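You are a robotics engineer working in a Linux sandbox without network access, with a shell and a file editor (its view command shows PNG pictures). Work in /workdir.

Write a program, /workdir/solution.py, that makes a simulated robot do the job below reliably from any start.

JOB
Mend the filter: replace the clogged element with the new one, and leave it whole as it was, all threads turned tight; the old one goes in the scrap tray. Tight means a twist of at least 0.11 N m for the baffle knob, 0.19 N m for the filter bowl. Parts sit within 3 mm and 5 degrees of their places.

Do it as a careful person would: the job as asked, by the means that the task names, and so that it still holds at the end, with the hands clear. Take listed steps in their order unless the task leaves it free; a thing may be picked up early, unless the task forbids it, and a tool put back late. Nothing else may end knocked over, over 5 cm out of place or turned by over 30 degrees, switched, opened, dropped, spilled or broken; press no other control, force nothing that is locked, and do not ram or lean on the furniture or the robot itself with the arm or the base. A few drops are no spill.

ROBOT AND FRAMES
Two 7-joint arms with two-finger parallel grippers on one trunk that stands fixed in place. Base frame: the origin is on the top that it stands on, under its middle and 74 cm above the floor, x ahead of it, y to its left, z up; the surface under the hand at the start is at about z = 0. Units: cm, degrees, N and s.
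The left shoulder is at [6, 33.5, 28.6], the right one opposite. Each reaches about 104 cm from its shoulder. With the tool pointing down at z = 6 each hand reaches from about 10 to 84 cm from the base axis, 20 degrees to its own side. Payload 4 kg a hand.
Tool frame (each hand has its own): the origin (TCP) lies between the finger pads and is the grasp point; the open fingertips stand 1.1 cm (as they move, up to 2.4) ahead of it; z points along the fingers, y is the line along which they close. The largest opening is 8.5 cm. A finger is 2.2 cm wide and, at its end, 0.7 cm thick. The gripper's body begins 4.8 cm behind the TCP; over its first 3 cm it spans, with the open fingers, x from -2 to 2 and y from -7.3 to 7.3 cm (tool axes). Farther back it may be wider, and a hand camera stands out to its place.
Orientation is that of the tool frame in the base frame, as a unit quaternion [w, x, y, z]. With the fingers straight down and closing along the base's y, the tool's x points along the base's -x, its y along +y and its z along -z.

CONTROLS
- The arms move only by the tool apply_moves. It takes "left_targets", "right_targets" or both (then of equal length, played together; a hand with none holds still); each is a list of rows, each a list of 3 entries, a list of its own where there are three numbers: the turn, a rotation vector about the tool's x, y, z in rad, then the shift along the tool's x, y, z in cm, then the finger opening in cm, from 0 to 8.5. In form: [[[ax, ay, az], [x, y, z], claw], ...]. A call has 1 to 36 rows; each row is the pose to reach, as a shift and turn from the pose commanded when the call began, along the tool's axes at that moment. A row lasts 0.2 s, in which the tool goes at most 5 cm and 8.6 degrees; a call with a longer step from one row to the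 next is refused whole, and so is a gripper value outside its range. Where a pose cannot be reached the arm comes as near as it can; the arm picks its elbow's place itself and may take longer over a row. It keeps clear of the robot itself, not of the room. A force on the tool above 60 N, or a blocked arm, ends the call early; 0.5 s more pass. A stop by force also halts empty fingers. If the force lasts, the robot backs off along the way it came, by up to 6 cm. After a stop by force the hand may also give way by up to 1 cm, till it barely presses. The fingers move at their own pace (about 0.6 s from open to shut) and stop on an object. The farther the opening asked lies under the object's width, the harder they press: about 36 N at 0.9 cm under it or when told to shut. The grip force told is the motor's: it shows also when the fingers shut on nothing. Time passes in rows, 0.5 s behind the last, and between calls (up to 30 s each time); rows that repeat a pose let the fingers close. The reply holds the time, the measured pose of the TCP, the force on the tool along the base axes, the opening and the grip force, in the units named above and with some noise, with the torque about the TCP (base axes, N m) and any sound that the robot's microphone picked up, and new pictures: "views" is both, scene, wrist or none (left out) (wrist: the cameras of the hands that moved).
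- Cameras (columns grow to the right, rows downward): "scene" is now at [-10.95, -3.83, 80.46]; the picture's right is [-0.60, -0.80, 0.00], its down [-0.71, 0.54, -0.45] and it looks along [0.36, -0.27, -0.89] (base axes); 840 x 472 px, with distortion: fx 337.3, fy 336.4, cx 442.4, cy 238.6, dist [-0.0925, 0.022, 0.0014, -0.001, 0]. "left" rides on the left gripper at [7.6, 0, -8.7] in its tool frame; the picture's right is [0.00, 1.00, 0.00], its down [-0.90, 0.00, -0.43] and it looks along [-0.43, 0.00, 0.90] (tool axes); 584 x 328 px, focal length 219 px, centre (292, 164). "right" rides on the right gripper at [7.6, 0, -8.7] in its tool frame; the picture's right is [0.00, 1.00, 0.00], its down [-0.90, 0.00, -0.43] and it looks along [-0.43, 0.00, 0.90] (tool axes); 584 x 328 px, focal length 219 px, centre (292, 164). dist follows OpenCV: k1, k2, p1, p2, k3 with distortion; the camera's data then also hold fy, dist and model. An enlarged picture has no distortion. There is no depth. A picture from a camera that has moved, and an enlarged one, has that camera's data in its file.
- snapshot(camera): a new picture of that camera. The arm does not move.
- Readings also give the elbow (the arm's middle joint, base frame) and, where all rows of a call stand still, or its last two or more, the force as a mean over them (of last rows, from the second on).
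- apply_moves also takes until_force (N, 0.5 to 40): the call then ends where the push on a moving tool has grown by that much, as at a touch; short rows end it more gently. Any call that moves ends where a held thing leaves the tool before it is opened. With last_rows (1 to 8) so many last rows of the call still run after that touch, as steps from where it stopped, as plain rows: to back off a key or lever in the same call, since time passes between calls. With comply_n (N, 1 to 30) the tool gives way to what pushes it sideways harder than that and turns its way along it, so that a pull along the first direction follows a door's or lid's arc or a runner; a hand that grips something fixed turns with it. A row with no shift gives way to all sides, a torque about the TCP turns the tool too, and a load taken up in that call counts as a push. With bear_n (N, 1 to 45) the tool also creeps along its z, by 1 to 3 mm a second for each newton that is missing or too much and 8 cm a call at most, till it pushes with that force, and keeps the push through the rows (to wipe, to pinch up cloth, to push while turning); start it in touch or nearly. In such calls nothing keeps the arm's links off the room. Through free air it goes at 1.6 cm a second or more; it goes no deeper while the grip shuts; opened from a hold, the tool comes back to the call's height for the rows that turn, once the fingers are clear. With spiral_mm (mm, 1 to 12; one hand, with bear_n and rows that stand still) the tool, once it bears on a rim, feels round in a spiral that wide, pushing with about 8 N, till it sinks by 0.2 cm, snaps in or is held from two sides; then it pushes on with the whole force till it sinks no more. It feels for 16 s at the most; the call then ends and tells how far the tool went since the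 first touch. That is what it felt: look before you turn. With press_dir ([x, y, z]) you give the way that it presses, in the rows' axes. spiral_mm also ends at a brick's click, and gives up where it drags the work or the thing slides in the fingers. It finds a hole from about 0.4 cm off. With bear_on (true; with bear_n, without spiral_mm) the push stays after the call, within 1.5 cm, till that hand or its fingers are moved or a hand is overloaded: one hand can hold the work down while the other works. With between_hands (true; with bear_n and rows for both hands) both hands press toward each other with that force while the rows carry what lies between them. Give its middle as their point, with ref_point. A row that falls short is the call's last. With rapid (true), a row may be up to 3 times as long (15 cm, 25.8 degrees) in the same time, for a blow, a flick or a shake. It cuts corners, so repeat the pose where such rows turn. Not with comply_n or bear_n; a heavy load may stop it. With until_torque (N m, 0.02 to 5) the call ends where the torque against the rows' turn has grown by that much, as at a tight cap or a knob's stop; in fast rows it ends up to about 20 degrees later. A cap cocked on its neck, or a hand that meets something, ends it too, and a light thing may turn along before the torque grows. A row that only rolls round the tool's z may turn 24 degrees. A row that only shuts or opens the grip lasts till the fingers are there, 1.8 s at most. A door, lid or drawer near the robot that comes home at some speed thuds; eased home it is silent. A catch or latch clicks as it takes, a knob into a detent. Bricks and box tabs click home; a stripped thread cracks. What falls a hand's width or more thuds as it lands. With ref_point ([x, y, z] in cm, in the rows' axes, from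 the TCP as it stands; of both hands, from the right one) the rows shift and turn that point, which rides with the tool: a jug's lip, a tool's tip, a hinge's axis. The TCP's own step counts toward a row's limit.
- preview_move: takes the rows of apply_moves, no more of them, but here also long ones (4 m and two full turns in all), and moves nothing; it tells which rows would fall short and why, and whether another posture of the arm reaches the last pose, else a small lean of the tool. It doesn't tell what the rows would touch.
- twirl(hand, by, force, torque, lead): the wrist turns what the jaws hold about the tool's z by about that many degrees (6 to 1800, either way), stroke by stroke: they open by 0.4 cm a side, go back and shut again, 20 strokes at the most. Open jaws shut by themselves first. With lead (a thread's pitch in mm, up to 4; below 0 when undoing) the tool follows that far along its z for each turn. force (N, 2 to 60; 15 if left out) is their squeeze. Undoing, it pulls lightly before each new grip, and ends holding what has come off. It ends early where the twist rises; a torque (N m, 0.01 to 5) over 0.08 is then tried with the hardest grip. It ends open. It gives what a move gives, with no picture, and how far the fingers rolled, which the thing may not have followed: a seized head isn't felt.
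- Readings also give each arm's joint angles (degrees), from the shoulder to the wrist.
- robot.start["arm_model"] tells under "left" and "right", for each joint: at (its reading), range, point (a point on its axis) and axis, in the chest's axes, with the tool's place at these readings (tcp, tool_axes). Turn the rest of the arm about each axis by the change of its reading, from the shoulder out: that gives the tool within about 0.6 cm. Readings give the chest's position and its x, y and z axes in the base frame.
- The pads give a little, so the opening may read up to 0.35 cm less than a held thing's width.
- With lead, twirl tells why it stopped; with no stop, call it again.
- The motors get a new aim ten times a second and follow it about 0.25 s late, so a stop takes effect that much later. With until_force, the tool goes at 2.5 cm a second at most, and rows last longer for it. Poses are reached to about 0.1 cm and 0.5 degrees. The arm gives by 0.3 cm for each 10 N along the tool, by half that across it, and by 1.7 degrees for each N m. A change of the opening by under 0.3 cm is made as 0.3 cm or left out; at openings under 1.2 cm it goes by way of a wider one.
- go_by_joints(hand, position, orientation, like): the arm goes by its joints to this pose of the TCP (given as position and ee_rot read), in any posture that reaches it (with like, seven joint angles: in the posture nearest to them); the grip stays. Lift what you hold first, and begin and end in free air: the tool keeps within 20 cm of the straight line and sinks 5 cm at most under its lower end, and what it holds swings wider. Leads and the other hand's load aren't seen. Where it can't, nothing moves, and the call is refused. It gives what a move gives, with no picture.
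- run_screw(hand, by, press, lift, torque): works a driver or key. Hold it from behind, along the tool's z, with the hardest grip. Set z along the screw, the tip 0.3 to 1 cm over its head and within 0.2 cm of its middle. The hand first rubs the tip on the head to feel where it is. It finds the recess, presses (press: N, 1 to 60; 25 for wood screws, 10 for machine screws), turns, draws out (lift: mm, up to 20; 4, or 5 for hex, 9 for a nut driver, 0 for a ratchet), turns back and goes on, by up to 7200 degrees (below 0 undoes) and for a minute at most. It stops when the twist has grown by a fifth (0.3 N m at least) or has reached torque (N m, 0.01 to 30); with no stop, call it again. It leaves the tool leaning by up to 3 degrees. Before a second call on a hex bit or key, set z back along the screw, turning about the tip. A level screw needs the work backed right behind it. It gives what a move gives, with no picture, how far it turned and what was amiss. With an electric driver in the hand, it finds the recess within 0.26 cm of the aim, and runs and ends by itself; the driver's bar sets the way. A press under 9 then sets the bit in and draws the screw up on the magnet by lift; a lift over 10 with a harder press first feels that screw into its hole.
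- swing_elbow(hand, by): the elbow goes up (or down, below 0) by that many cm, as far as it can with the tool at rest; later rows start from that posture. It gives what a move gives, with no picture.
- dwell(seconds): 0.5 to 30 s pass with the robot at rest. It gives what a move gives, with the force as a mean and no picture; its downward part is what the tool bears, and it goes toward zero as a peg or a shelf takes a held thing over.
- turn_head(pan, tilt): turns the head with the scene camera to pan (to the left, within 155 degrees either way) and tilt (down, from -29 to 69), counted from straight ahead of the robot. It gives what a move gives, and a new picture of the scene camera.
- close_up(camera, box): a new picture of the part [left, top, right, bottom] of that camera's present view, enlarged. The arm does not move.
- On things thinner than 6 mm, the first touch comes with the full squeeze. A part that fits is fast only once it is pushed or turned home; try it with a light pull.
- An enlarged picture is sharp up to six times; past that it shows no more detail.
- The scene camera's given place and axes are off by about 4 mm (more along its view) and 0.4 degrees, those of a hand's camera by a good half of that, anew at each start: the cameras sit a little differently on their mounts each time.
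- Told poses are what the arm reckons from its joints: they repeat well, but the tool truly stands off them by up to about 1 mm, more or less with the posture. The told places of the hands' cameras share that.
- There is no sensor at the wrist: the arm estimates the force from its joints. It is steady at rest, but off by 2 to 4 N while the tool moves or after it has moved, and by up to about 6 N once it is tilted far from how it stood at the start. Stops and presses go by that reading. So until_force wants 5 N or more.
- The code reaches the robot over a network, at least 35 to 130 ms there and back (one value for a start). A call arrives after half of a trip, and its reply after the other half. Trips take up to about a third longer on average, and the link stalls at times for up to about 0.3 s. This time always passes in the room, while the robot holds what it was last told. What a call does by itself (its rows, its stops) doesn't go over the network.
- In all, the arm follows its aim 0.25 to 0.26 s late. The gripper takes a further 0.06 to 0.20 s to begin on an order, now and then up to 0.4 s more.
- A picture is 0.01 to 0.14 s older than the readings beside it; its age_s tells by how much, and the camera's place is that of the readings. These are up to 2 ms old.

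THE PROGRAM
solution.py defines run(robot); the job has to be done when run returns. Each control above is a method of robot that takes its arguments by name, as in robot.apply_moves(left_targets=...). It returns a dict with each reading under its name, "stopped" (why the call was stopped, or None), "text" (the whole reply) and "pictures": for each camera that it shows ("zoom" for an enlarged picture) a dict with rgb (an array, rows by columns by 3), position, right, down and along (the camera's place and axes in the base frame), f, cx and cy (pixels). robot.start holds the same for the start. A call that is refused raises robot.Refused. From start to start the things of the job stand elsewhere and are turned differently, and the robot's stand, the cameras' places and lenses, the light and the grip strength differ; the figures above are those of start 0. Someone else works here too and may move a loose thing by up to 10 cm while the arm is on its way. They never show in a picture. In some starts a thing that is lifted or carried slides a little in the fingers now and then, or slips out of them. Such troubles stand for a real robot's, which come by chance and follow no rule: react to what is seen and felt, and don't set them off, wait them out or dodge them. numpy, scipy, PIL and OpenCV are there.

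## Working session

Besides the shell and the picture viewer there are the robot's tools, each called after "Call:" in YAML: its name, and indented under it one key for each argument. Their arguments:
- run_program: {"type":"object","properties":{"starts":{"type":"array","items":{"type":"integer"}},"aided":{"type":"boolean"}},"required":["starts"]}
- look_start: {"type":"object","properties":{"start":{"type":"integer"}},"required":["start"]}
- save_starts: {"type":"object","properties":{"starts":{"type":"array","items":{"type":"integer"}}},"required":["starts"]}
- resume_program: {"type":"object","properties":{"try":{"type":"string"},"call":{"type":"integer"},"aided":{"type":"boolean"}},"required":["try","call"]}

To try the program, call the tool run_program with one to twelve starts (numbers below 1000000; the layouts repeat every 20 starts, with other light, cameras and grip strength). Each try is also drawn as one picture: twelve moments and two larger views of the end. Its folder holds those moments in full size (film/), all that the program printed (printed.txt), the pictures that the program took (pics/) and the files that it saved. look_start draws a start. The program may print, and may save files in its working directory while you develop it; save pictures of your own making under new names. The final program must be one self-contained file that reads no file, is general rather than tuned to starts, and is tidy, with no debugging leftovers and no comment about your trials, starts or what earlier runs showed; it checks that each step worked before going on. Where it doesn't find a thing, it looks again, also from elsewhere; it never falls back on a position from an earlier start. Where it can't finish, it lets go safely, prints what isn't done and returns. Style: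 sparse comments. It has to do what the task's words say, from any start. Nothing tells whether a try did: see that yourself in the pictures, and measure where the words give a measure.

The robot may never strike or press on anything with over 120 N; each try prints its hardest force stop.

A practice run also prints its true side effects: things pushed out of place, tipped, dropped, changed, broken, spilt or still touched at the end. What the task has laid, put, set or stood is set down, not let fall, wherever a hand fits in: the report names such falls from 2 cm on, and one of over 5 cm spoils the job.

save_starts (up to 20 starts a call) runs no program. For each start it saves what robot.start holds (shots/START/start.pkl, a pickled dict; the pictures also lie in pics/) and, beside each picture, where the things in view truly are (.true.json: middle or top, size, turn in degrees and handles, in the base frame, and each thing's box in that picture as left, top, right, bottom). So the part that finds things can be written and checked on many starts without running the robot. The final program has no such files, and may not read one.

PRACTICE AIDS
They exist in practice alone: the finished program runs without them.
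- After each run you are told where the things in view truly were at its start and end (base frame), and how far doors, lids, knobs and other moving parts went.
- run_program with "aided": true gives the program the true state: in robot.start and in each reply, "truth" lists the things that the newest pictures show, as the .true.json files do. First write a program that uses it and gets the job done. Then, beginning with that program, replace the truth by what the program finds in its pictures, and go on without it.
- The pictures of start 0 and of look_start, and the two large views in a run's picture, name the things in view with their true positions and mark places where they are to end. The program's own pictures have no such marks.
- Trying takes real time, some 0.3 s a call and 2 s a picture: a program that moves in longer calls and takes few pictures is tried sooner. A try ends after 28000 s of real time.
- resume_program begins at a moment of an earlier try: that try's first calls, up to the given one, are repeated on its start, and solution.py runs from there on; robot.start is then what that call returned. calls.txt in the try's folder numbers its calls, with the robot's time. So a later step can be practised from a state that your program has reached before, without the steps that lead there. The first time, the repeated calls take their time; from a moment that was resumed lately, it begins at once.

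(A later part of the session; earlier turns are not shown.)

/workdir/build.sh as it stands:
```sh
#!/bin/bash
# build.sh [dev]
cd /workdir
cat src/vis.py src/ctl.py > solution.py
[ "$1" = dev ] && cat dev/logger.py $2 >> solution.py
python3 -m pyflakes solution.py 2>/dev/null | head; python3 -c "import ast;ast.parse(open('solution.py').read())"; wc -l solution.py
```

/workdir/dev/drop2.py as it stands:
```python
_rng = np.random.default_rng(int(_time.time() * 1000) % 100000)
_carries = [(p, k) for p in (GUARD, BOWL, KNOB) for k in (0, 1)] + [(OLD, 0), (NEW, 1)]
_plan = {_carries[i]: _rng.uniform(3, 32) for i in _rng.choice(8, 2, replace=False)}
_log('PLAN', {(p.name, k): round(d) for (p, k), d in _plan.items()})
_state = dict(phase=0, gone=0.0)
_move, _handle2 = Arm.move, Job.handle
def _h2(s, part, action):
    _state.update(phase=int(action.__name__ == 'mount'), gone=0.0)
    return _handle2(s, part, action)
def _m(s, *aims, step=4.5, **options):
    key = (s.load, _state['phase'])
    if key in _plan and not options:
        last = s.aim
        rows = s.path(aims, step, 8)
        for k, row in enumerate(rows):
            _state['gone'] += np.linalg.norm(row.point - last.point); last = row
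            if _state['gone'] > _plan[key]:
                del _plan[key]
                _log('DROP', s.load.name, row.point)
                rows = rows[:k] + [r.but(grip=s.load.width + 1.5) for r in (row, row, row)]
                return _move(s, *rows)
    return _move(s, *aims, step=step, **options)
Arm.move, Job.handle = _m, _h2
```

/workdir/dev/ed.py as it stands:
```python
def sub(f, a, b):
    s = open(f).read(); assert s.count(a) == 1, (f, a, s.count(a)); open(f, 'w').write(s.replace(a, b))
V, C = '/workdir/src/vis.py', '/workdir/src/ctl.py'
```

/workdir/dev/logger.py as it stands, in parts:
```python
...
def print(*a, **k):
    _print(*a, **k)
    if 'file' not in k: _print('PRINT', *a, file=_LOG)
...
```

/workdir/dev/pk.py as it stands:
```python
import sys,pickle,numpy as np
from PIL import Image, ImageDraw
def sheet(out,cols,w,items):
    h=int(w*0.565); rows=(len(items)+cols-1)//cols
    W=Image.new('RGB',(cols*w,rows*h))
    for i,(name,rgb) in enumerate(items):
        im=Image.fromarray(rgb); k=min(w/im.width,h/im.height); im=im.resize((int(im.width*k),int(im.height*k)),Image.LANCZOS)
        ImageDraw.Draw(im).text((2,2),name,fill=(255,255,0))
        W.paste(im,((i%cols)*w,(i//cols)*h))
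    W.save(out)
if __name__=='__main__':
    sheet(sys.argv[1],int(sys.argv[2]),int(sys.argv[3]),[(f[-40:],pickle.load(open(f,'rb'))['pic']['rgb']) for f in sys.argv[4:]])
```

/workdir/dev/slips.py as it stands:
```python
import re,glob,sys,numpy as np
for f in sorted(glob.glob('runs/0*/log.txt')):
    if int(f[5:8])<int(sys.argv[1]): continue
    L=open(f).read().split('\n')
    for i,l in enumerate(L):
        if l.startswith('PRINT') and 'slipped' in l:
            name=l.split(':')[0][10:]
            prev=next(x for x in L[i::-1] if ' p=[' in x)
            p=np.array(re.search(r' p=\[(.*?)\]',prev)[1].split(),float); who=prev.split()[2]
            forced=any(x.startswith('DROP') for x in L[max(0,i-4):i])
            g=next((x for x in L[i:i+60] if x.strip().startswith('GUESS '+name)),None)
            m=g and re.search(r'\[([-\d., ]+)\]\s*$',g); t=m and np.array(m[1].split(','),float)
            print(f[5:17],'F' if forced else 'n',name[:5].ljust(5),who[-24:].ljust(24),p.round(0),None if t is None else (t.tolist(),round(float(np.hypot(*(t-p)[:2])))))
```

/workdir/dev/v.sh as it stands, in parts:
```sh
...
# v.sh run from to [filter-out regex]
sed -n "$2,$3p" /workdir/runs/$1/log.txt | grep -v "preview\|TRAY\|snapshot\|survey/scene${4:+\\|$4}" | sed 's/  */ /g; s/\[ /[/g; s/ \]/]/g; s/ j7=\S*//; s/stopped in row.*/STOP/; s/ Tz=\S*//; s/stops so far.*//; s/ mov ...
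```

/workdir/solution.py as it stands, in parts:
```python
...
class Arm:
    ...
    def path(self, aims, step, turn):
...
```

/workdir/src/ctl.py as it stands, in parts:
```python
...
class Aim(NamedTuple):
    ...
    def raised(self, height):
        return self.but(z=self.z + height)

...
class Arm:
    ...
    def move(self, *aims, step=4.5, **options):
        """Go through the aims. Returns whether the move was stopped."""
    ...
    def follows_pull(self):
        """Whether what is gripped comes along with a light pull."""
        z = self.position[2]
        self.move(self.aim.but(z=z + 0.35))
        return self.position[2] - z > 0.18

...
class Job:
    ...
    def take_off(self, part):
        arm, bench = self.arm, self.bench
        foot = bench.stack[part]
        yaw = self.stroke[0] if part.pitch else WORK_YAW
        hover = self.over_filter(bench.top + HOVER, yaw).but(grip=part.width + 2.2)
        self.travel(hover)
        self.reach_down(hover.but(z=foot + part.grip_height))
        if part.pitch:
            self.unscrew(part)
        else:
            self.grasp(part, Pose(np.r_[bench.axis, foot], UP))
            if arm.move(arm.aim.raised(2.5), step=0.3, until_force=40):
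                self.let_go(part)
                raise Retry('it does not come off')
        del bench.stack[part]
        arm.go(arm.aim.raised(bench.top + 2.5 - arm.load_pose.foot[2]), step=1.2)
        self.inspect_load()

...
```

```bash
cd /workdir; cmp solution.py runs/023_start414/solution.py && echo same; sed -n 16,36p runs/023_start414/calls.txt | tr '\n' ';'; echo; python3 - <<'E'
import glob,sys,numpy as np
sys.path.insert(0,'dev')
from pk import sheet
from PIL import Image
z=lambda s:[f for f in sorted(glob.glob(f'runs/023_start{s}/pics/*.png')) if 'zoom' in f]
fs=z(410)[-20:-10]+z(410)[-5:]+z(414)[3:8]
sheet('/tmp/a.png',5,300,[(f[9:],np.array(Image.open(f).convert('RGB'))) for f in fs])
E
for f in runs/021_*/log.txt runs/020_*/log.txt; do grep -m1 "take_off.*until_force': 40" $f | sed 's/  */ /g; s/ j7=\S*//' | cut -c1-190; done | head -12; grep -l "does not come off" runs/*/printed.txt
```

```text
same
16 28.7 s preview_move;17 28.8 s preview_move;18 29.9 s apply_moves;19 30.7 s apply_moves;20 34.5 s apply_moves;21 35.7 s apply_moves;22 38.4 s apply_moves;23 39.6 s apply_moves;24 40.5 s apply_moves;25 42.1 s apply_moves;26 43.3 s apply_moves;27 43.4 s close_up;28 43.6 s preview_move;29 43.6 s preview_move;30 44.8 s apply_moves;31 45.6 s apply_moves;32 49.4 s apply_moves;33 50.6 s apply_moves;34 52.9 s apply_moves;35 55.2 s apply_moves;36 55.2 s close_up;
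20 t=35.1 _h/take_off/_m p=[26.06 -2.04 12.67] yaw=-150 F=[ 1.1 2.5 -4.5] Tz=-0.01 w=5.59 g=45.0 {'until_force': 40} heard: pop
20 t=36.2 _h/take_off/_m p=[21.14 2.95 12.75] yaw=-150 F=[ 0. -0.5 0.6] Tz=-0.23 w=5.61 g=47.6 {'until_force': 40} heard: pop
20 t=35.5 _h/take_off/_m p=[21. 2.95 12.88] yaw=-150 F=[ 1.7 1.1 -1.5] Tz=-0.16 w=5.6 g=32.0 {'until_force': 40} heard: pop
20 t=35.4 _h/take_off/_m p=[25.98 -6.96 12.82] yaw=-150 F=[ 1. -0.4 0.2] Tz=-0.22 w=5.59 g=37.0 {'until_force': 40} heard: pop
20 t=35.5 _h/take_off/_m p=[26.12 -1.92 12.78] yaw=-150 F=[-2.1 0.5 -1.4] Tz=-0.02 w=5.61 g=29.3 {'until_force': 40} heard: pop
20 t=36.7 _h/take_off/_m p=[26.21 -2. 12.78] yaw=-150 F=[-0.2 0.3 -1. ] Tz=-0.13 w=5.59 g=42.6 {'until_force': 40} heard: pop
20 t=36.5 _h/take_off/_m p=[26.02 -2.1 12.75] yaw=-150 F=[-0.2 -1. -0.6] Tz=-0.14 w=5.6 g=44.0 {'until_force': 40} heard: pop
20 t=35.7 _h/take_off/_m p=[20.98 2.9 12.81] yaw=-150 F=[-2. -0.4 0.8] Tz=0.05 w=5.6 g=37.0 {'until_force': 40} heard: pop
20 t=37.7 _h/take_off p=[21.16 2.97 12.77] yaw=-150 F=[-2.7 0.3 -1.5] Tz=-0.23 w=5.6 g=29.7 {'until_force': 40} heard: pop
20 t=37.0 _h/take_off p=[26.06 -6.99 12.77] yaw=-150 F=[ 2.5 -0.8 -2.8] Tz=-0.01 w=5.6 g=28.8 {'until_force': 40} heard: pop
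20 t=35.9 _h/take_off p=[25.93 -2.03 12.85] yaw=-150 F=[-0.2 -1.1 -0.8] Tz=0.04 w=5.61 g=30.3 {'until_force': 40} heard: pop
20 t=35.3 _h/take_off p=[21.19 3.11 12.75] yaw=-150 F=[-0.3 -2.4 0.4] Tz=0.0 w=5.61 g=36.3 {'until_force': 40} heard: pop
runs/023_start414/printed.txt
```

View /tmp/a.png

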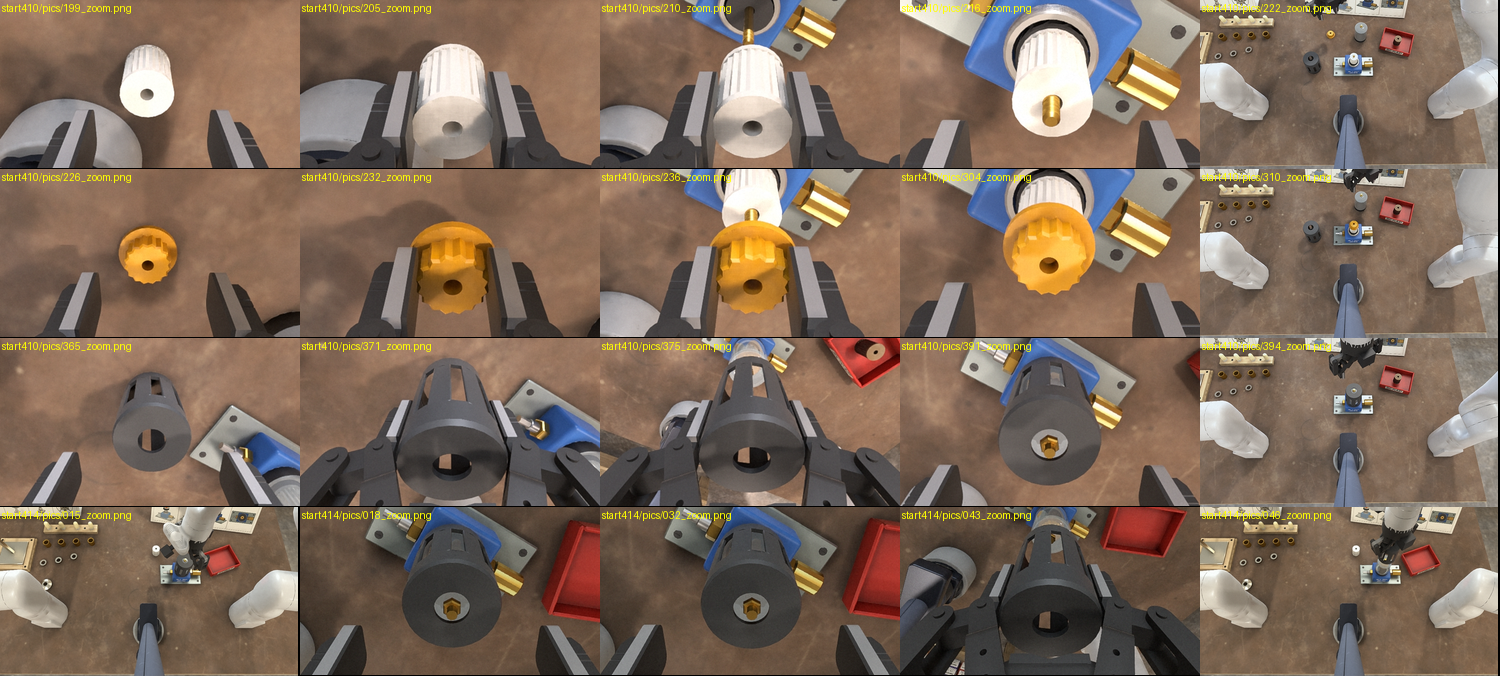

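```bash
cd /workdir && cp solution.py dev/solution_20of20.py && cat > solution.py <<'E'
def run(robot):
    print('\n'.join(l for l in robot.start['text'].splitlines() if not l.startswith(('left', 'chest', 'head'))))
E
```

```text
(no output)
```

Call:
resume_program:
  try: "023_start414"
  call: 22

```text
start 414: the program ran to its end; ended at 38 s after 0 calls; force stops 0; side effects: trap guard is still touched; picture: runs/024_start414/film.png
truly, at the start (base frame, cm): new element middle [30.2, -2.9, 1.8], turned 152.0 degrees; filter bowl middle [21.0, -12.0, 9.2], turned -90.0 degrees; bowl guard middle [21.0, -12.0, 8.8], turned -90.0 degrees; scrap tray top [26.4, -27.6, 0.4], turned -69.0 degrees; leaflet middle [51.3, -23.0, 13.3], turned -98.0 degrees; push-in bulb middle [40.5, 23.1, 3.2], turned -90.0 degrees; scrap tray middle [26.4, -27.6, 1.4], turned -69.0 degrees
truly, at the end (base frame, cm): swirl ring middle [21.0, -12.0, 5.3], turned -90.0 degrees; new element middle [30.2, -2.9, 1.8], turned 152.0 degrees; baffle knob middle [21.0, -12.0, 10.4], turned -90.0 degrees; filter bowl middle [21.0, -12.0, 9.2], turned -90.0 degrees; bowl guard middle [21.0, -12.0, 9.9], turned -91.0 degrees; clogged element middle [21.0, -12.0, 7.8], turned -90.0 degrees; scrap tray top [26.4, -27.6, 0.4], turned -69.0 degrees; scrap tray middle [26.4, -27.6, 1.4], turned -69.0 degrees; leaflet middle [51.3, -23.0, 13.3], turned -98.0 degrees; push-in bulb middle [40.5, 40.5, 3.2], turned -90.0 degrees; push-in bulb middle [40.5, 34.7, 3.2], turned -90.0 degrees; socket sleeve middle [34.4, 22.8, 1.3], turned -90.0 degrees; leaflet middle [56.9, 50.0, 13.3], turned -90.0 degrees; socket sleeve middle [33.5, 40.2, 1.3], turned -90.0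 degrees; push-in bulb middle [40.5, 28.9, 3.2], turned -90.0 degrees; pendant stem middle [29.0, 52.0, 11.6], turned -90.0 degrees
time: 38.4
right_position: [20.9, -12.03, 11.59]
right_ee_rot: [-0.004, 0.965, 0.262, 0.0]
right_wrist_force: [0.6, -1.5, -0.4]
right_wrist_torque: [0.25, 0.07, 0.11]
right_gripper_width: 5.6
right_finger_force: 38.0
right_joint angles: [3.6, 27.8, -66.1, 134.7, 40.6, 40.4, -69.6]
right_elbow: [25.1, -32.71, 66.1]
right joints allow a turn about the tool's z of: [210.0, -300.0]
heard: pop
stopped in row 9 (right hand): the force on the tool changed by as much as was asked; the commanded pose now lies on the row's line, as far along as the tool got
```

```bash
cd /workdir && python3 - <<'E'
import sys; sys.path.insert(0,'dev')
from ed import *
sub(C,"            if arm.move(arm.aim.raised(2.5), step=0.3, until_force=40):\n","            if arm.move(arm.aim.raised(2.5), step=0.3, until_force=40) and not arm.follows_pull():\n")
E
./build.sh && diff solution.py dev/solution_20of20.py; python3 dev/mock.py 0 | head -1; ./build.sh dev dev/drop2.py
```

```text
1354 solution.py
1166c1166
<             if arm.move(arm.aim.raised(2.5), step=0.3, until_force=40) and not arm.follows_pull():
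---
>             if arm.move(arm.aim.raised(2.5), step=0.3, until_force=40):
The filter is mended.
1444 solution.py
```

Call:
run_program:
  starts: [383,386,387,390,392,394,397,398]
  aided: true

```text
start 383: the program ran to its end; ended at 628 s after 403 calls; force stops 0; side effects: none; picture: runs/025_start383/film.png
truly, at the start (base frame, cm): new element middle [31.6, -1.5, 1.8], turned 127.0 degrees; filter bowl middle [21.0, -7.0, 9.2], turned -90.0 degrees; bowl guard middle [21.0, -7.0, 8.8], turned -90.0 degrees; clogged element middle [21.0, -7.0, 7.8], turned -90.0 degrees; scrap tray top [38.7, -18.8, 0.4], turned -66.0 degrees; leaflet middle [57.3, 4.1, 13.3], turned -91.0 degrees; scrap tray middle [38.7, -18.8, 1.4], turned -66.0 degrees; push-in bulb middle [40.5, 28.1, 3.2], turned -90.0 degrees
truly, at the end (base frame, cm): new element middle [21.0, -7.0, 7.8], turned 15.0 degrees; baffle knob middle [21.0, -7.0, 10.4], turned -109.0 degrees; filter bowl middle [21.0, -7.0, 9.2], turned -21.0 degrees; bowl guard middle [21.0, -7.0, 8.8], turned -91.0 degrees; clogged element middle [38.9, -18.4, 2.2], turned -90.0 degrees; scrap tray top [38.7, -18.8, 0.4], turned -66.0 degrees; scrap tray middle [38.7, -18.8, 1.4], turned -66.0 degrees; push-in bulb middle [40.5, 39.7, 3.2], turned -90.0 degrees; push-in bulb middle [40.5, 45.5, 3.2], turned -90.0 degrees; push-in bulb middle [40.5, 33.9, 3.2], turned -90.0 degrees; socket sleeve middle [33.8, 39.4, 1.3], turned -90.0 degrees; socket sleeve middle [33.5, 45.2, 1.3], turned -90.0 degrees; push-in bulb middle [40.5, 28.1, 3.2], turned -90.0 degrees; leaflet middle [56.9, 55.0, 13.3], turned -90.0 degrees; socket sleeve middle [34.1, 33.6, 1.3], turned -90.0 degrees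; spacer ring middle [26.6, 39.8, 0.5], turned -90.0 degrees
The knob: it slipped out of the fingers.
The new element: it slipped out of the fingers.
The filter is mended.
time 628.0

start 386: the program ran to its end; ended at 708 s after 480 calls; force stops 0; side effects: none; picture: runs/025_start386/film.png
truly, at the start (base frame, cm): new element middle [12.0, -1.5, 1.8], turned -111.0 degrees; filter bowl middle [26.0, -7.0, 9.2], turned -90.0 degrees; bowl guard middle [26.0, -7.0, 8.8], turned -90.0 degrees; scrap tray top [40.9, -12.4, 0.4], turned -64.0 degrees; leaflet middle [61.1, -6.7, 13.3], turned -94.0 degrees; scrap tray middle [40.9, -12.4, 1.4], turned -64.0 degrees; push-in bulb middle [45.5, 28.1, 3.2], turned -90.0 degrees; socket sleeve middle [39.4, 27.8, 1.3], turned -90.0 degrees
truly, at the end (base frame, cm): swirl ring middle [26.0, -7.0, 5.3], turned -90.0 degrees; new element middle [25.9, -7.0, 7.8], turned -70.0 degrees; baffle knob middle [26.0, -7.0, 10.4], turned 98.0 degrees; filter bowl middle [26.0, -7.0, 9.2], turned -27.0 degrees; bowl guard middle [26.0, -7.0, 8.8], turned -92.0 degrees; clogged element middle [41.6, -12.4, 2.2], turned -90.0 degrees; scrap tray top [40.9, -12.4, 0.4], turned -64.0 degrees; scrap tray middle [40.9, -12.4, 1.4], turned -64.0 degrees; push-in bulb middle [45.5, 39.7, 3.2], turned -90.0 degrees; push-in bulb middle [45.5, 45.5, 3.2], turned -90.0 degrees; leaflet middle [61.1, -6.7, 13.3], turned -94.0 degrees; push-in bulb middle [45.5, 33.9, 3.2], turned -90.0 degrees; socket sleeve middle [38.8, 39.4, 1.3], turned -90.0 degrees; socket sleeve middle [38.5, 45.2, 1.3], turned -90.0 degrees; socket sleeve middle [39.1, 33.6, 1.3], turned -90.0 degrees; spacer ring middle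 [31.6, 39.8, 0.5], turned -90.0 degrees
The knob: it slipped out of the fingers.
The new element: it slipped out of the fingers.
The new element: it was askew in the fingers.
The knob: it was askew in the fingers.
The filter is mended.
time 708.2

start 387: the program ran to its end; ended at 642 s after 422 calls; force stops 0; side effects: none; picture: runs/025_start387/film.png
truly, at the start (base frame, cm): new element middle [23.1, -14.9, 1.8], turned -114.0 degrees; filter bowl middle [26.0, -2.0, 9.2], turned -90.0 degrees; bowl guard middle [26.0, -2.0, 8.8], turned -90.0 degrees; scrap tray top [38.2, -16.7, 0.4], turned -79.0 degrees; leaflet middle [55.6, -9.3, 13.3], turned -91.0 degrees; scrap tray middle [38.2, -16.7, 1.4], turned -79.0 degrees; push-in bulb middle [45.5, 33.1, 3.2], turned -90.0 degrees
truly, at the end (base frame, cm): swirl ring middle [26.0, -2.0, 5.3], turned -90.0 degrees; new element middle [26.1, -2.0, 7.8], turned -113.0 degrees; baffle knob middle [26.0, -2.0, 10.4], turned 158.0 degrees; filter bowl middle [26.0, -2.0, 9.2], turned 79.0 degrees; bowl guard middle [26.0, -2.0, 8.8], turned -90.0 degrees; clogged element middle [38.2, -16.4, 2.2], turned -89.0 degrees; scrap tray top [38.2, -16.7, 0.4], turned -79.0 degrees; scrap tray middle [38.2, -16.7, 1.4], turned -79.0 degrees; leaflet middle [55.6, -9.3, 13.3], turned -91.0 degrees; push-in bulb middle [45.5, 44.7, 3.2], turned -90.0 degrees; push-in bulb middle [45.5, 38.9, 3.2], turned -90.0 degrees; push-in bulb middle [45.5, 50.5, 3.2], turned -90.0 degrees; push-in bulb middle [45.5, 33.1, 3.2], turned -90.0 degrees; socket sleeve middle [38.8, 44.4, 1.3], turned -90.0 degrees; socket sleeve middle [39.1, 38.6, 1.3], turned -90.0 degrees; socket sleeve middle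 [38.5, 50.2, 1.3], turned -90.0 degrees
The bowl: it slipped out of the fingers.
The bowl: it was askew in the fingers.
The filter is mended.
time 641.5

start 390: the program ran to its end; ended at 773 s after 549 calls; force stops 0; side effects: none; picture: runs/025_start390/film.png
truly, at the start (base frame, cm): new element middle [8.5, -3.3, 1.8], turned -42.0 degrees; filter bowl middle [21.0, -2.0, 9.2], turned -90.0 degrees; bowl guard middle [21.0, -2.0, 8.8], turned -90.0 degrees; clogged element middle [21.0, -2.0, 7.8], turned -90.0 degrees; scrap tray top [31.0, -19.4, 0.4], turned -108.0 degrees; leaflet middle [54.1, -3.9, 13.3], turned -95.0 degrees; scrap tray middle [31.0, -19.4, 1.4], turned -108.0 degrees
truly, at the end (base frame, cm): swirl ring middle [21.0, -2.0, 5.3], turned -90.0 degrees; baffle knob middle [21.0, -2.0, 10.4], turned -115.0 degrees; filter bowl middle [21.0, -2.0, 9.2], turned 123.0 degrees; bowl guard middle [21.0, -2.0, 8.8], turned -91.0 degrees; clogged element middle [30.9, -19.9, 2.2], turned -90.0 degrees; scrap tray top [30.9, -19.9, 0.4], turned -110.0 degrees; scrap tray middle [30.9, -19.9, 1.4], turned -110.0 degrees; push-in bulb middle [40.5, 44.7, 3.2], turned -90.0 degrees; push-in bulb middle [40.5, 38.9, 3.2], turned -90.0 degrees; push-in bulb middle [40.5, 50.5, 3.2], turned -90.0 degrees; leaflet middle [55.2, -3.7, 13.3], turned -94.0 degrees; push-in bulb middle [40.5, 33.1, 3.2], turned -90.0 degrees; socket sleeve middle [33.8, 44.4, 1.3], turned -90.0 degrees; socket sleeve middle [34.1, 38.6, 1.3], turned -90.0 degrees; socket sleeve middle [33.5, 50.2, 1.3], turned -90.0 degrees; socket sleeve middle [34.4, 32.8, 1.3], turned -90.0 degrees
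The bowl: it slipped out of the fingers.
The bowl: something is in the way under it.
The bowl: something is in the way under it.
The knob: it slipped out of the fingers.
The filter is mended.
time 773.4

start 392: the program ran to its end; ended at 635 s after 416 calls; force stops 0; side effects: none; picture: runs/025_start392/film.png
truly, at the start (base frame, cm): new element middle [8.4, 6.9, 1.8], turned -177.0 degrees; baffle knob middle [26.0, -2.0, 10.4], turned -90.0 degrees; filter bowl middle [26.0, -2.0, 9.2], turned -90.0 degrees; bowl guard middle [26.0, -2.0, 8.8], turned -90.0 degrees; scrap tray top [37.3, 6.1, 0.4], turned 108.0 degrees; push-in bulb middle [45.5, 33.1, 3.2], turned -90.0 degrees; push-in bulb middle [45.5, 38.9, 3.2], turned -90.0 degrees; leaflet middle [58.3, -9.3, 13.3], turned -81.0 degrees; socket sleeve middle [39.4, 32.8, 1.3], turned -90.0 degrees; push-in bulb middle [45.5, 44.7, 3.2], turned -90.0 degrees; socket sleeve middle [39.1, 38.6, 1.3], turned -90.0 degrees; scrap tray middle [37.3, 6.1, 1.4], turned 108.0 degrees; socket sleeve middle [38.8, 44.4, 1.3], turned -90.0 degrees; spacer ring middle [33.2, 39.1, 0.5], turned -90.0 degrees; push-in bulb middle [45.5, 50.5, 3.2], turned -90.0 degrees; spacer ring middle [31.6, 44.8, 0.5], turned -90.0 degrees
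truly, at the end (base frame, cm): swirl ring middle [26.0, -2.0, 5.3], turned -90.0 degrees; new element middle [26.0, -1.9, 7.8], turned -177.0 degrees; baffle knob middle [26.0, -2.0, 10.4], turned -57.0 degrees; filter bowl middle [26.0, -2.0, 9.2], turned -18.0 degrees; bowl guard middle [26.0, -2.0, 8.8], turned -91.0 degrees; clogged element middle [37.4, 6.5, 2.2], turned -90.0 degrees; scrap tray top [37.3, 6.1, 0.4], turned 108.0 degrees; scrap tray middle [37.3, 6.1, 1.4], turned 108.0 degrees; leaflet middle [58.3, -9.3, 13.3], turned -81.0 degrees; push-in bulb middle [45.5, 44.7, 3.2], turned -90.0 degrees; push-in bulb middle [45.5, 38.9, 3.2], turned -90.0 degrees; push-in bulb middle [45.5, 50.5, 3.2], turned -90.0 degrees; push-in bulb middle [45.5, 33.1, 3.2], turned -90.0 degrees; socket sleeve middle [38.8, 44.4, 1.3], turned -90.0 degrees; socket sleeve middle [39.1, 38.6, 1.3], turned -90.0 degrees; socket sleeve middle [38.5, 50.2, 1.3], turned -90.0 degrees
The knob: it slipped out of the fingers.
The filter is mended.
time 634.7

start 394: the program ran to its end; ended at 947 s after 695 calls; force stops 0; side effects: none; picture: runs/025_start394/film.png
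truly, at the start (base frame, cm): new element middle [30.2, -2.9, 1.8], turned 152.0 degrees; filter bowl middle [21.0, -12.0, 9.2], turned -90.0 degrees; bowl guard middle [21.0, -12.0, 8.8], turned -90.0 degrees; scrap tray top [26.4, -27.6, 0.4], turned -69.0 degrees; leaflet middle [51.3, -23.0, 13.3], turned -98.0 degrees; scrap tray middle [26.4, -27.6, 1.4], turned -69.0 degrees
truly, at the end (base frame, cm): new element middle [21.1, -12.0, 7.8], turned -155.0 degrees; baffle knob middle [21.0, -12.0, 10.4], turned -87.0 degrees; filter bowl middle [21.0, -12.0, 9.2], turned -16.0 degrees; bowl guard middle [21.0, -12.0, 8.8], turned -90.0 degrees; clogged element middle [25.3, -27.7, 2.2], turned -121.0 degrees; scrap tray top [26.4, -27.6, 0.4], turned -69.0 degrees; scrap tray middle [26.4, -27.6, 1.4], turned -69.0 degrees; leaflet middle [51.3, -23.0, 13.3], turned -98.0 degrees; push-in bulb middle [40.5, 40.5, 3.2], turned -90.0 degrees; push-in bulb middle [40.5, 34.7, 3.2], turned -90.0 degrees; leaflet middle [56.9, 50.0, 13.3], turned -90.0 degrees; socket sleeve middle [33.5, 40.2, 1.3], turned -90.0 degrees; push-in bulb middle [40.5, 28.9, 3.2], turned -90.0 degrees; pendant stem middle [29.0, 52.0, 11.6], turned -90.0 degrees; socket sleeve middle [33.8, 34.4, 1.3], turned -90.0 degrees; spacer ring middle [25.5, 40.5, 0.5], turned -90.0 degrees
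The knob: it slipped out of the fingers.
The knob: the fingers cannot get down to it.
The knob: the fingers cannot get down to it.
The knob: the fingers cannot get down to it.
The knob: the fingers cannot get down to it.
The knob: the fingers cannot get down to it.
The knob: the fingers cannot get down to it.
The knob: the fingers cannot get down to it.
The knob: the fingers cannot get down to it.
The knob: the fingers cannot get down to it.
The knob: the fingers cannot get down to it.
The knob: the fingers cannot get down to it.
The knob: the fingers cannot get down to it.
The knob: the fingers cannot get down to it.
The knob: the fingers cannot get down to it.
The clogged element: it slipped out of the fingers.
The filter is mended.
time 947.0

start 397: the program ran to its end; ended at 334 s after 1591 calls; force stops 0; side effects: none; picture: runs/025_start397/film.png
truly, at the start (base frame, cm): new element middle [26.2, 10.1, 1.8], turned -75.0 degrees; baffle knob middle [26.0, -2.0, 10.4], turned -90.0 degrees; filter bowl middle [26.0, -2.0, 9.2], turned -90.0 degrees; bowl guard middle [26.0, -2.0, 8.8], turned -90.0 degrees; scrap tray top [15.7, -7.5, 0.4], turned -90.0 degrees; leaflet middle [54.8, 2.6, 13.3], turned -75.0 degrees; push-in bulb middle [45.5, 33.1, 3.2], turned -90.0 degrees; socket sleeve middle [39.4, 32.8, 1.3], turned -90.0 degrees; scrap tray middle [15.7, -7.5, 1.4], turned -90.0 degrees; push-in bulb middle [45.5, 38.9, 3.2], turned -90.0 degrees
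truly, at the end (base frame, cm): swirl ring middle [26.0, -2.0, 5.3], turned -90.0 degrees; new element middle [26.2, 10.1, 1.8], turned -75.0 degrees; baffle knob middle [26.0, -2.0, 10.4], turned -90.0 degrees; filter bowl middle [-0.8, 25.6, 2.4], turned -77.0 degrees; bowl guard middle [37.0, -9.0, 4.2], turned -91.0 degrees; clogged element middle [26.0, -2.0, 7.8], turned -90.0 degrees; scrap tray top [15.7, -7.5, 0.4], turned -90.0 degrees; push-in bulb middle [45.5, 44.7, 3.2], turned -90.0 degrees; push-in bulb middle [45.5, 38.9, 3.2], turned -90.0 degrees; push-in bulb middle [45.5, 50.5, 3.2], turned -90.0 degrees; push-in bulb middle [45.5, 33.1, 3.2], turned -90.0 degrees; socket sleeve middle [38.8, 44.4, 1.3], turned -90.0 degrees; socket sleeve middle [39.1, 38.6, 1.3], turned -90.0 degrees; socket sleeve middle [38.5, 50.2, 1.3], turned -90.0 degrees; spacer ring middle [33.2, 39.1, 0.5], turned -90.0 degrees; spacer ring middle [31.6, 44.8, 0.5], turned -90.0 degrees
The bowl: it slipped out of the fingers.
The bowl: the fingers had no room round it.
The bowl: the fingers did not close on it.
The bowl: the hand did not get there.
The bowl: the hand did not get there.
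The bowl: the hand did not get there.
The bowl: the hand did not get there.
The bowl: the hand did not get there.
The bowl: the hand did not get there.
The bowl: the hand did not get there.
The bowl: the hand did not get there.
The bowl: the hand did not get there.
The bowl: the hand did not get there.
The bowl: the hand did not get there.
The bowl: the hand did not get there.
The bowl: the hand did not get there.
The bowl: the hand did not get there.
The bowl: the hand did not get there.
Stopped: the bowl keeps giving trouble. Not done: unscrew the bowl, unscrew the knob, take out the clogged element, put in the new element, screw on the knob, screw on the bowl, put back the guard, scrap the clogged element.
time 334.0

start 398: the program ran to its end; ended at 636 s after 438 calls; force stops 0; side effects: none; picture: runs/025_start398/film.png
truly, at the start (base frame, cm): new element middle [27.9, 9.4, 1.8], turned 144.0 degrees; filter bowl middle [16.0, -2.0, 9.2], turned -90.0 degrees; bowl guard middle [16.0, -2.0, 8.8], turned -90.0 degrees; scrap tray top [21.0, -21.3, 0.4], turned -101.0 degrees; leaflet middle [47.2, -3.4, 13.3], turned -75.0 degrees; scrap tray middle [21.0, -21.3, 1.4], turned -101.0 degrees; push-in bulb middle [35.5, 33.1, 3.2], turned -90.0 degrees; socket sleeve middle [29.4, 32.8, 1.3], turned -90.0 degrees
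truly, at the end (base frame, cm): new element middle [16.0, -2.0, 7.8], turned 130.0 degrees; baffle knob middle [16.0, -2.0, 10.4], turned -117.0 degrees; filter bowl middle [16.0, -2.0, 9.2], turned -132.0 degrees; bowl guard middle [16.0, -2.0, 8.8], turned -90.0 degrees; clogged element middle [21.4, -21.0, 2.2], turned -90.0 degrees; scrap tray top [21.0, -21.3, 0.4], turned -101.0 degrees; scrap tray middle [21.0, -21.3, 1.4], turned -101.0 degrees; leaflet middle [47.2, -3.4, 13.3], turned -75.0 degrees; push-in bulb middle [35.5, 44.7, 3.2], turned -90.0 degrees; push-in bulb middle [35.5, 38.9, 3.2], turned -90.0 degrees; push-in bulb middle [35.5, 50.5, 3.2], turned -90.0 degrees; push-in bulb middle [35.5, 33.1, 3.2], turned -90.0 degrees; leaflet middle [51.9, 60.0, 13.3], turned -90.0 degrees; socket sleeve middle [28.8, 44.4, 1.3], turned -90.0 degrees; socket sleeve middle [29.1, 38.6, 1.3], turned -90.0 degrees; socket sleeve middle [28.5, 50.2, 1.3], turned -90.0 degrees
The bowl: it slipped out of the fingers.
The bowl: the hand did not get there.
The bowl: the hand did not get there.
The bowl: the hand did not get there.
The bowl: the hand did not get there.
The knob: it slipped out of the fingers.
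The filter is mended.
time 635.7
```

```bash
cd /workdir; python3 dev/slips.py 25; f=runs/025_start397/log.txt; n=$(grep -n "slipped" $f | head -1 | cut -d: -f1); tail -n +$n $f | grep -v "preview\|TRAY\|snapshot\|close_up\|FIT" | sed 's/  */ /g; s/\[ /[/g; s/ \]/]/g; s/ Tz=\S*//; s/\/_m//; s/ F=\[[^]]*\]//' | head -42 | cut -c1-330
```

```text
025_start383 F knob  set_down/travel/_m       [28. -6.  9.] ([27.6, -5.9, 0.8], 0)
025_start383 F new e put_on/travel/_m         [24. -5. 10.] ([31.6, -1.5, 4.8], 8)
025_start386 F knob  set_down/travel/_m       [ 28. -11.  14.] ([26.1, -7.0, 14.1], 4)
025_start386 F new e put_on/travel/_m         [17. -4.  7.] ([13.8, -3.8, 1.4], 3)
025_start387 F bowl  put_on/travel/_m         [24.  1. 19.] ([17.8, 18.9, 2.4], 19)
025_start390 F bowl  set_down/travel/_m       [33. -5.  9.] ([41.1, -5.3, 2.4], 8)
025_start390 F knob  put_on/travel/_m         [28. -4. 11.] ([27.6, -3.0, 0.8], 1)
025_start392 F knob  set_down/travel/_m       [26. 10.  8.] ([25.8, 9.7, 0.8], 0)
025_start394 F knob  set_down/travel/_m       [26. -6.  9.] ([28.7, -6.6, 1.5], 3)
025_start394 F clogg take_off/_m              [ 21. -12.  17.] ([25.3, -27.7, 2.2], 16)
025_start397 F bowl  set_down/travel/_m       [20.  5. 11.] ([4.2, 22.6, 2.4], 24)
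025_start398 F bowl  set_down/travel/_m       [23. -2. 14.] ([25.0, -7.6, 2.4], 6)
025_start398 F knob  set_down/travel/_m       [24. -2.  6.] ([23.3, -1.9, 0.8], 1)
PRINT The bowl: it slipped out of the fingers.
68 t=107.3 recover/let_go p=[20.24 5.09 10.78] yaw=-60 j7=37,39,-49,109,38,50,15 w=6.07 g=0.0 
69 t=108.4 _h/recover p=[20.26 5.05 15.09] yaw=-60 j7=34,35,-53,106,33,56,19 w=6.07 g=0.0 
70 t=111.8 height_on_filter/travel p=[26.12 -1.98 18.22] yaw=-150 j7=31,20,-33,111,14,52,-41 w=7.08 g=0.0 
75 t=114.4 locate/travel p=[20.29 5.07 15.99] yaw=165 j7=54,25,-21,106,11,50,-95 w=7.08 g=0.1 
 GUESS bowl [([1.2, 21.9], 90, 0.32), ([5.3, -4.1], 90, 0.27), ([39.3, -12.1], 90, 0.24), ([22.0, 3.6], 0, 0.23)] [4.2, 22.6, 2.4]
 GUESS bowl [([1.2, 21.9], 90, 0.32), ([5.3, -4.1], 90, 0.27), ([39.3, -12.1], 90, 0.24), ([22.0, 3.6], 0, 0.23)] [4.2, 22.6, 2.4]
92 t=118.1 examine/travel p=[4.82 23.24 13.64] yaw=135 j7=77,39,-16,86,2,48,-134 w=7.08 g=0.1 
 CHOSE (array([8.49, 24.54, 2.45]), 90, -154, 0.53)
170 t=124.6 shove/travel p=[12.04 25.18 10.86] yaw=150 j7=48,53,-39,84,1,44,-103 w=0.0 g=19.8 
171 t=125.3 shove/reach_down p=[12.03 25.15 10.86] yaw=150 j7=48,53,-39,84,1,44,-103 w=0.0 g=19.7 
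172 t=129.1 shove/reach_down/lower p=[11.98 25.1 2.91] yaw=150 j7=48,60,-37,86,4,36,-101 w=0.0 g=20.3 {'until_force': 6} 
173 t=133.2 pick_up/shove p=[3.9 21.25 2.93] yaw=150 j7=54,55,-36,99,1,23,-105 w=0.0 g=20.2 {'until_force': 12} 
174 t=134.2 pick_up/shove p=[12.1 25.11 2.93] yaw=150 j7=48,60,-38,85,4,36,-101 w=0.0 g=20.6 
PRINT The bowl: the fingers had no room round it.
175 t=135.7 recover/let_go p=[12.07 25.1 2.93] yaw=150 j7=48,60,-38,86,4,36,-101 w=6.12 g=0.1 
176 t=138.0 _h/recover p=[12.09 25.11 15.14] yaw=150 j7=47,49,-40,82,0,49,-104 w=6.12 g=0.0 
184 t=140.9 free_wrist/take_posture p=[25.04 25.18 42.08] yaw=150 j7=51,50,-39,20,0,108,-106 w=6.12 g=0.0 
185 t=146.6 _h/free_wrist/take_posture/go_by_joints p=[35.97 -14.03 39.98] yaw=-150 j7=0,8,-37,82,5,91,-8 w=6.12 g=0.0 {'hand': 'right', 'position': [36, -14, 40], 'orientation': [1.5848095757158822e-17, 0.9659258262890682, 0.2588190451025207, -5.914589856893348e-17], 'like': [10, 10, -30, 90, 8, 80, -20]} 
237 t=152.5 locate/travel p=[5.48 22.09 39.78] yaw=-150 j7=78,40,-40,38,26,108,-72 w=7.13 g=0.0 right hand out of reach, approached as far as the arm can: row 12 (row 12: the arm would meet the other arm; short by 1.0 cm and 0.0 degrees)
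238 t=153.3 locate/travel p=[5.57 22.09 39.87] yaw=-150 j7=78,40,-40,38,26,108,-72 w=7.13 g=0.0 right hand out of reach, approached as far as the arm can: row 1 (row 1: the arm would meet the other arm; short by 0.9 cm and 0.0 degrees)
 GUESS new element [([26.0, 10.8], 0, 0.99), ([27.7, 2.2], 90, 0.32), ([41.5, 17.8], 90, 0.27), ([50.7, -19.0], 90, 0.18)] [26.2, 10.1, 1.8]
 GUESS bowl [([-3.4, 26.8], 90, 0.45), ([7.7, 28.3], 90, 0.36), ([5.3, -4.1], 90, 0.25), ([39.3, -12.1], 90, 0.25)] [-0.8, 27.0, 2.4]
 GUESS bowl [([-3.4, 26.8], 90, 0.45), ([7.7, 28.3], 90, 0.36), ([5.3, -4.1], 90, 0.25), ([39.3, -12.1], 90, 0.25)] [-0.8, 27.0, 2.4]
290 t=158.0 examine/travel p=[5.57 22.09 39.88] yaw=-150 j7=78,40,-40,38,26,108,-72 w=7.13 g=0.1 right hand out of reach, approached as far as the arm can: row 2 (row 2: the arm would meet the other arm; short by 3.5 cm and 0.0 degrees)
338 t=161.6 examine/travel p=[5.58 22.09 39.88] yaw=-150 j7=78,40,-40,38,26,108,-72 w=7.13 g=0.0 right hand out of reach, approached as far as the arm can: row 2 (row 2: the arm would meet the other arm; short by 3.4 cm and 0.0 degrees)
388 t=165.2 examine/travel p=[5.57 22.1 39.88] yaw=-150 j7=78,40,-37,38,24,108,-71 w=7.13 g=0.1 right hand out of reach, approached as far as the arm can: row 2 (row 2: the arm would meet the other arm; short by 1.0 cm and 0.0 degrees)
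389 t=165.9 examine/travel p=[5.57 22.09 39.88] yaw=-150 j7=78,40,-37,38,24,108,-71 w=7.13 g=0.2 right hand out of reach, approached as far as the arm can: row 1 (row 1: the arm would meet the other arm; short by 1.0 cm and 0.0 degrees)
 CHOSE None
391 t=167.4 locate/travel p=[5.58 22.09 39.98] yaw=-150 j7=78,40,-37,37,24,108,-71 w=7.13 g=0.1 right hand out of reach, approached as far as the arm can: row 2 (row 2: the arm would meet the other arm; short by 1.0 cm and 0.0 degrees)
392 t=168.2 locate/travel p=[5.58 22.08 39.98] yaw=-150 j7=78,40,-37,37,24,108,-71 w=7.13 g=0.2 right hand out of reach, approached as far as the arm can: row 1 (row 1: the arm would meet the other arm; short by 1.0 cm and 0.0 degrees)
 GUESS new element [([26.0, 10.8], 0, 0.99), ([27.7, 2.2], 90, 0.33), ([41.5, 17.8], 90, 0.27), ([50.7, -19.0], 90, 0.18)] [26.2, 10.1, 1.8]
 GUESS bowl [([-3.4, 26.8], 90, 0.46), ([7.7, 28.3], 90, 0.36), ([5.3, -4.1], 90, 0.25), ([39.3, -12.1], 90, 0.24)] [-0.8, 27.0, 2.4]
 GUESS bowl [([-3.4, 26.8], 90, 0.46), ([7.7, 28.3], 90, 0.36), ([5.3, -4.1], 90, 0.25), ([39.3, -12.1], 90, 0.24)] [-0.8, 27.0, 2.4]
444 t=172.8 examine/travel p=[5.58 22.09 39.98] yaw=-150 j7=78,40,-37,37,24,108,-71 w=7.13 g=0.1 right hand out of reach, approached as far as the arm can: row 2 (row 2: the arm would meet the other arm; short by 3.5 cm and 0.0 degrees)
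492 t=176.4 examine/travel p=[5.58 22.09 39.98] yaw=-150 j7=78,40,-37,37,24,108,-71 w=7.13 g=0.0 right hand out of reach, approached as far as the arm can: row 2 (row 2: the arm would meet the other arm; short by 3.4 cm and 0.0 degrees)
542 t=180.3 examine/travel p=[5.58 22.08 39.98] yaw=-150 j7=78,40,-37,37,24,108,-71 w=7.13 g=0.0 right hand out of reach, approached as far as the arm can: row 2 (row 2: the arm would meet the other arm; short by 1.0 cm and 0.0 degrees)
543 t=181.0 examine/travel p=[5.58 22.08 39.98] yaw=-150 j7=78,40,-37,37,24,108,-71 w=7.13 g=0.1 right hand out of reach, approached as far as the arm can: row 1 (row 1: the arm would meet the other arm; short by 1.0 cm and 0.0 degrees)
 CHOSE None
545 t=185.4 locate/travel p=[25.99 -2.04 30.17] yaw=120 j7=43,10,-17,97,3,74,-121 w=6.12 g=0.1 
 GUESS bowl [([-4.6, 28.0], 90, 0.45), ([8.8, 32.8], 0, 0.41), ([42.7, 13.9], 90, 0.18), ([23.2, 4.0], 0, 0.16)] [-0.8, 27.0, 2.4]
 GUESS bowl [([-4.6, 28.0], 90, 0.45), ([8.8, 32.8], 0, 0.41), ([42.7, 13.9], 90, 0.18), ([23.2, 4.0], 0, 0.16)] [-0.8, 27.0, 2.4]
```

```bash
cd /workdir && f=runs/025_start394/log.txt; n=$(grep -n "slipped" $f | head -1 | cut -d: -f1); tail -n +$n $f | grep "CHOSE\|reach_down/lower\|PRINT\|shove\|grasp" | grep -v preview | sed 's/  */ /g; s/\[ /[/g; s/ \]/]/g; s/ Tz=\S*//; s/\/_m//; s/ j7=\S*//; s/stopped in row.*/STOP/; s/{.until.*}//' | head -44 | cut -c1-220
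```

```text
PRINT The knob: it slipped out of the fingers.
 CHOSE (array([29.39, -6.71, 1.73]), 108, 176, 0.67)
144 t=238.2 pick_up/reach_down/lower p=[29.05 -6.72 5.7] yaw=-4 F=[-0.6 1. -0.2] w=5.57 g=0.0  STOP
145 t=239.0 pick_up/reach_down/lower p=[29. -6.63 6.21] yaw=-4 F=[-0.5 0. -0.8] w=5.57 g=0.0 
146 t=240.2 pick_up/reach_down/lower p=[29. -6.59 5.71] yaw=-4 F=[-0.9 0.9 -0.2] w=5.6 g=0.3  STOP
PRINT The knob: the fingers cannot get down to it.
 CHOSE (array([29.42, -6.56, 1.73]), 108, 175, 0.65)
164 t=262.0 pick_up/reach_down/lower p=[28.82 -6.34 5.9] yaw=150 F=[-0.8 0.8 0.8] w=5.6 g=0.2  STOP
165 t=262.7 pick_up/reach_down/lower p=[28.85 -6.37 6.4] yaw=150 F=[-0.7 -0.9 -0.2] w=5.6 g=0.1 
166 t=263.9 pick_up/reach_down/lower p=[28.82 -6.32 5.9] yaw=150 F=[-1.7 -0.5 -0.4] w=5.6 g=0.0  STOP
PRINT The knob: the fingers cannot get down to it.
 CHOSE (array([29.39, -6.65, 1.73]), 108, 176, 0.63)
184 t=283.2 travel/reach_down/lower p=[29.02 -6.69 7.79] yaw=-159 F=[-0.2 0.3 -0.4] w=5.6 g=0.2  
186 t=286.0 pick_up/reach_down/lower p=[28.94 -6.7 5.46] yaw=-159 F=[-2. 0.5 1.4] w=5.6 g=0.1  STOP
187 t=286.7 pick_up/reach_down/lower p=[29.05 -6.72 5.91] yaw=-159 F=[-0.4 0.9 -2.3] w=5.6 g=0.0 
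188 t=287.8 pick_up/reach_down/lower p=[29.02 -6.73 5.46] yaw=-159 F=[-0.1 -1.5 0.7] w=5.6 g=0.0  STOP
PRINT The knob: the fingers cannot get down to it.
 CHOSE (array([29.4 , -6.57, 1.73]), 108, 176, 0.64)
207 t=305.3 pick_up/reach_down/lower p=[29.07 -6.56 5.72] yaw=-4 F=[0.1 0.4 0.7] w=5.6 g=0.6  STOP
208 t=306.1 pick_up/reach_down/lower p=[29.02 -6.59 6.19] yaw=-4 F=[-0.4 0. -0.8] w=5.6 g=0.1 
209 t=307.3 pick_up/reach_down/lower p=[29.1 -6.46 5.73] yaw=-4 F=[-0.3 1. -1.2] w=5.6 g=0.1  STOP
PRINT The knob: the fingers cannot get down to it.
 CHOSE (array([29.4 , -6.57, 1.73]), 108, 177, 0.62)
227 t=329.6 pick_up/reach_down/lower p=[28.76 -6.34 5.91] yaw=151 F=[-0.7 -1.2 0.2] w=5.6 g=0.8  STOP
228 t=330.3 pick_up/reach_down/lower p=[28.74 -6.42 6.33] yaw=152 F=[0.1 1. -2.2] w=5.6 g=0.1 
229 t=331.5 pick_up/reach_down/lower p=[28.72 -6.35 5.9] yaw=152 F=[-1.2 -0.6 -0.9] w=5.6 g=0.1  STOP
PRINT The knob: the fingers cannot get down to it.
 CHOSE (array([29.15, -7.83, 1.73]), 108, 160, 0.83)
246 t=351.5 pick_up/reach_down/lower p=[29.19 -7.9 5.56] yaw=-45 F=[-0.3 -0.3 -0.1] w=5.6 g=0.3  STOP
247 t=352.2 pick_up/reach_down/lower p=[29.11 -8.02 6.02] yaw=-44 F=[-0.3 2.8 -1.7] w=5.6 g=0.1 
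248 t=353.3 pick_up/reach_down/lower p=[29.1 -8.04 5.6] yaw=-44 F=[0.4 1.8 -1.] w=5.6 g=0.0  STOP
PRINT The knob: the fingers cannot get down to it.
 CHOSE (array([29.14, -7.81, 1.73]), 108, 163, 0.6)
265 t=372.6 pick_up/reach_down/lower p=[29.21 -7.89 5.58] yaw=-42 F=[-0.6 1.7 -0.5] w=5.6 g=0.0  STOP
266 t=373.3 pick_up/reach_down/lower p=[29.05 -7.95 6.03] yaw=-42 F=[-0.5 1.3 -1.1] w=5.6 g=0.0 
267 t=374.5 pick_up/reach_down/lower p=[29.19 -7.84 5.6] yaw=-42 F=[-0.9 1.6 0.1] w=5.6 g=0.2  STOP
PRINT The knob: the fingers cannot get down to it.
 CHOSE (array([29.08, -8.29, 1.73]), 108, 155, 0.83)
284 t=396.2 travel/reach_down/lower p=[28.31 -8.26 7.75] yaw=-0 F=[-1.2 0. -0.7] w=5.6 g=0.1  
286 t=398.7 pick_up/reach_down/lower p=[28.3 -8.28 5.85] yaw=-0 F=[-0.2 0.5 0.4] w=5.63 g=0.8  STOP
287 t=399.5 pick_up/reach_down/lower p=[28.42 -8.19 6.38] yaw=-0 F=[-1.8 -0.4 -1.9] w=5.6 g=0.1 
288 t=400.6 pick_up/reach_down/lower p=[28.47 -8.19 5.92] yaw=-0 F=[-0.4 1.3 -0.9] w=5.6 g=0.1  STOP
PRINT The knob: the fingers cannot get down to it.
 CHOSE (array([27.67, -10.18, 1.73]), 108, 129, 0.82)
```

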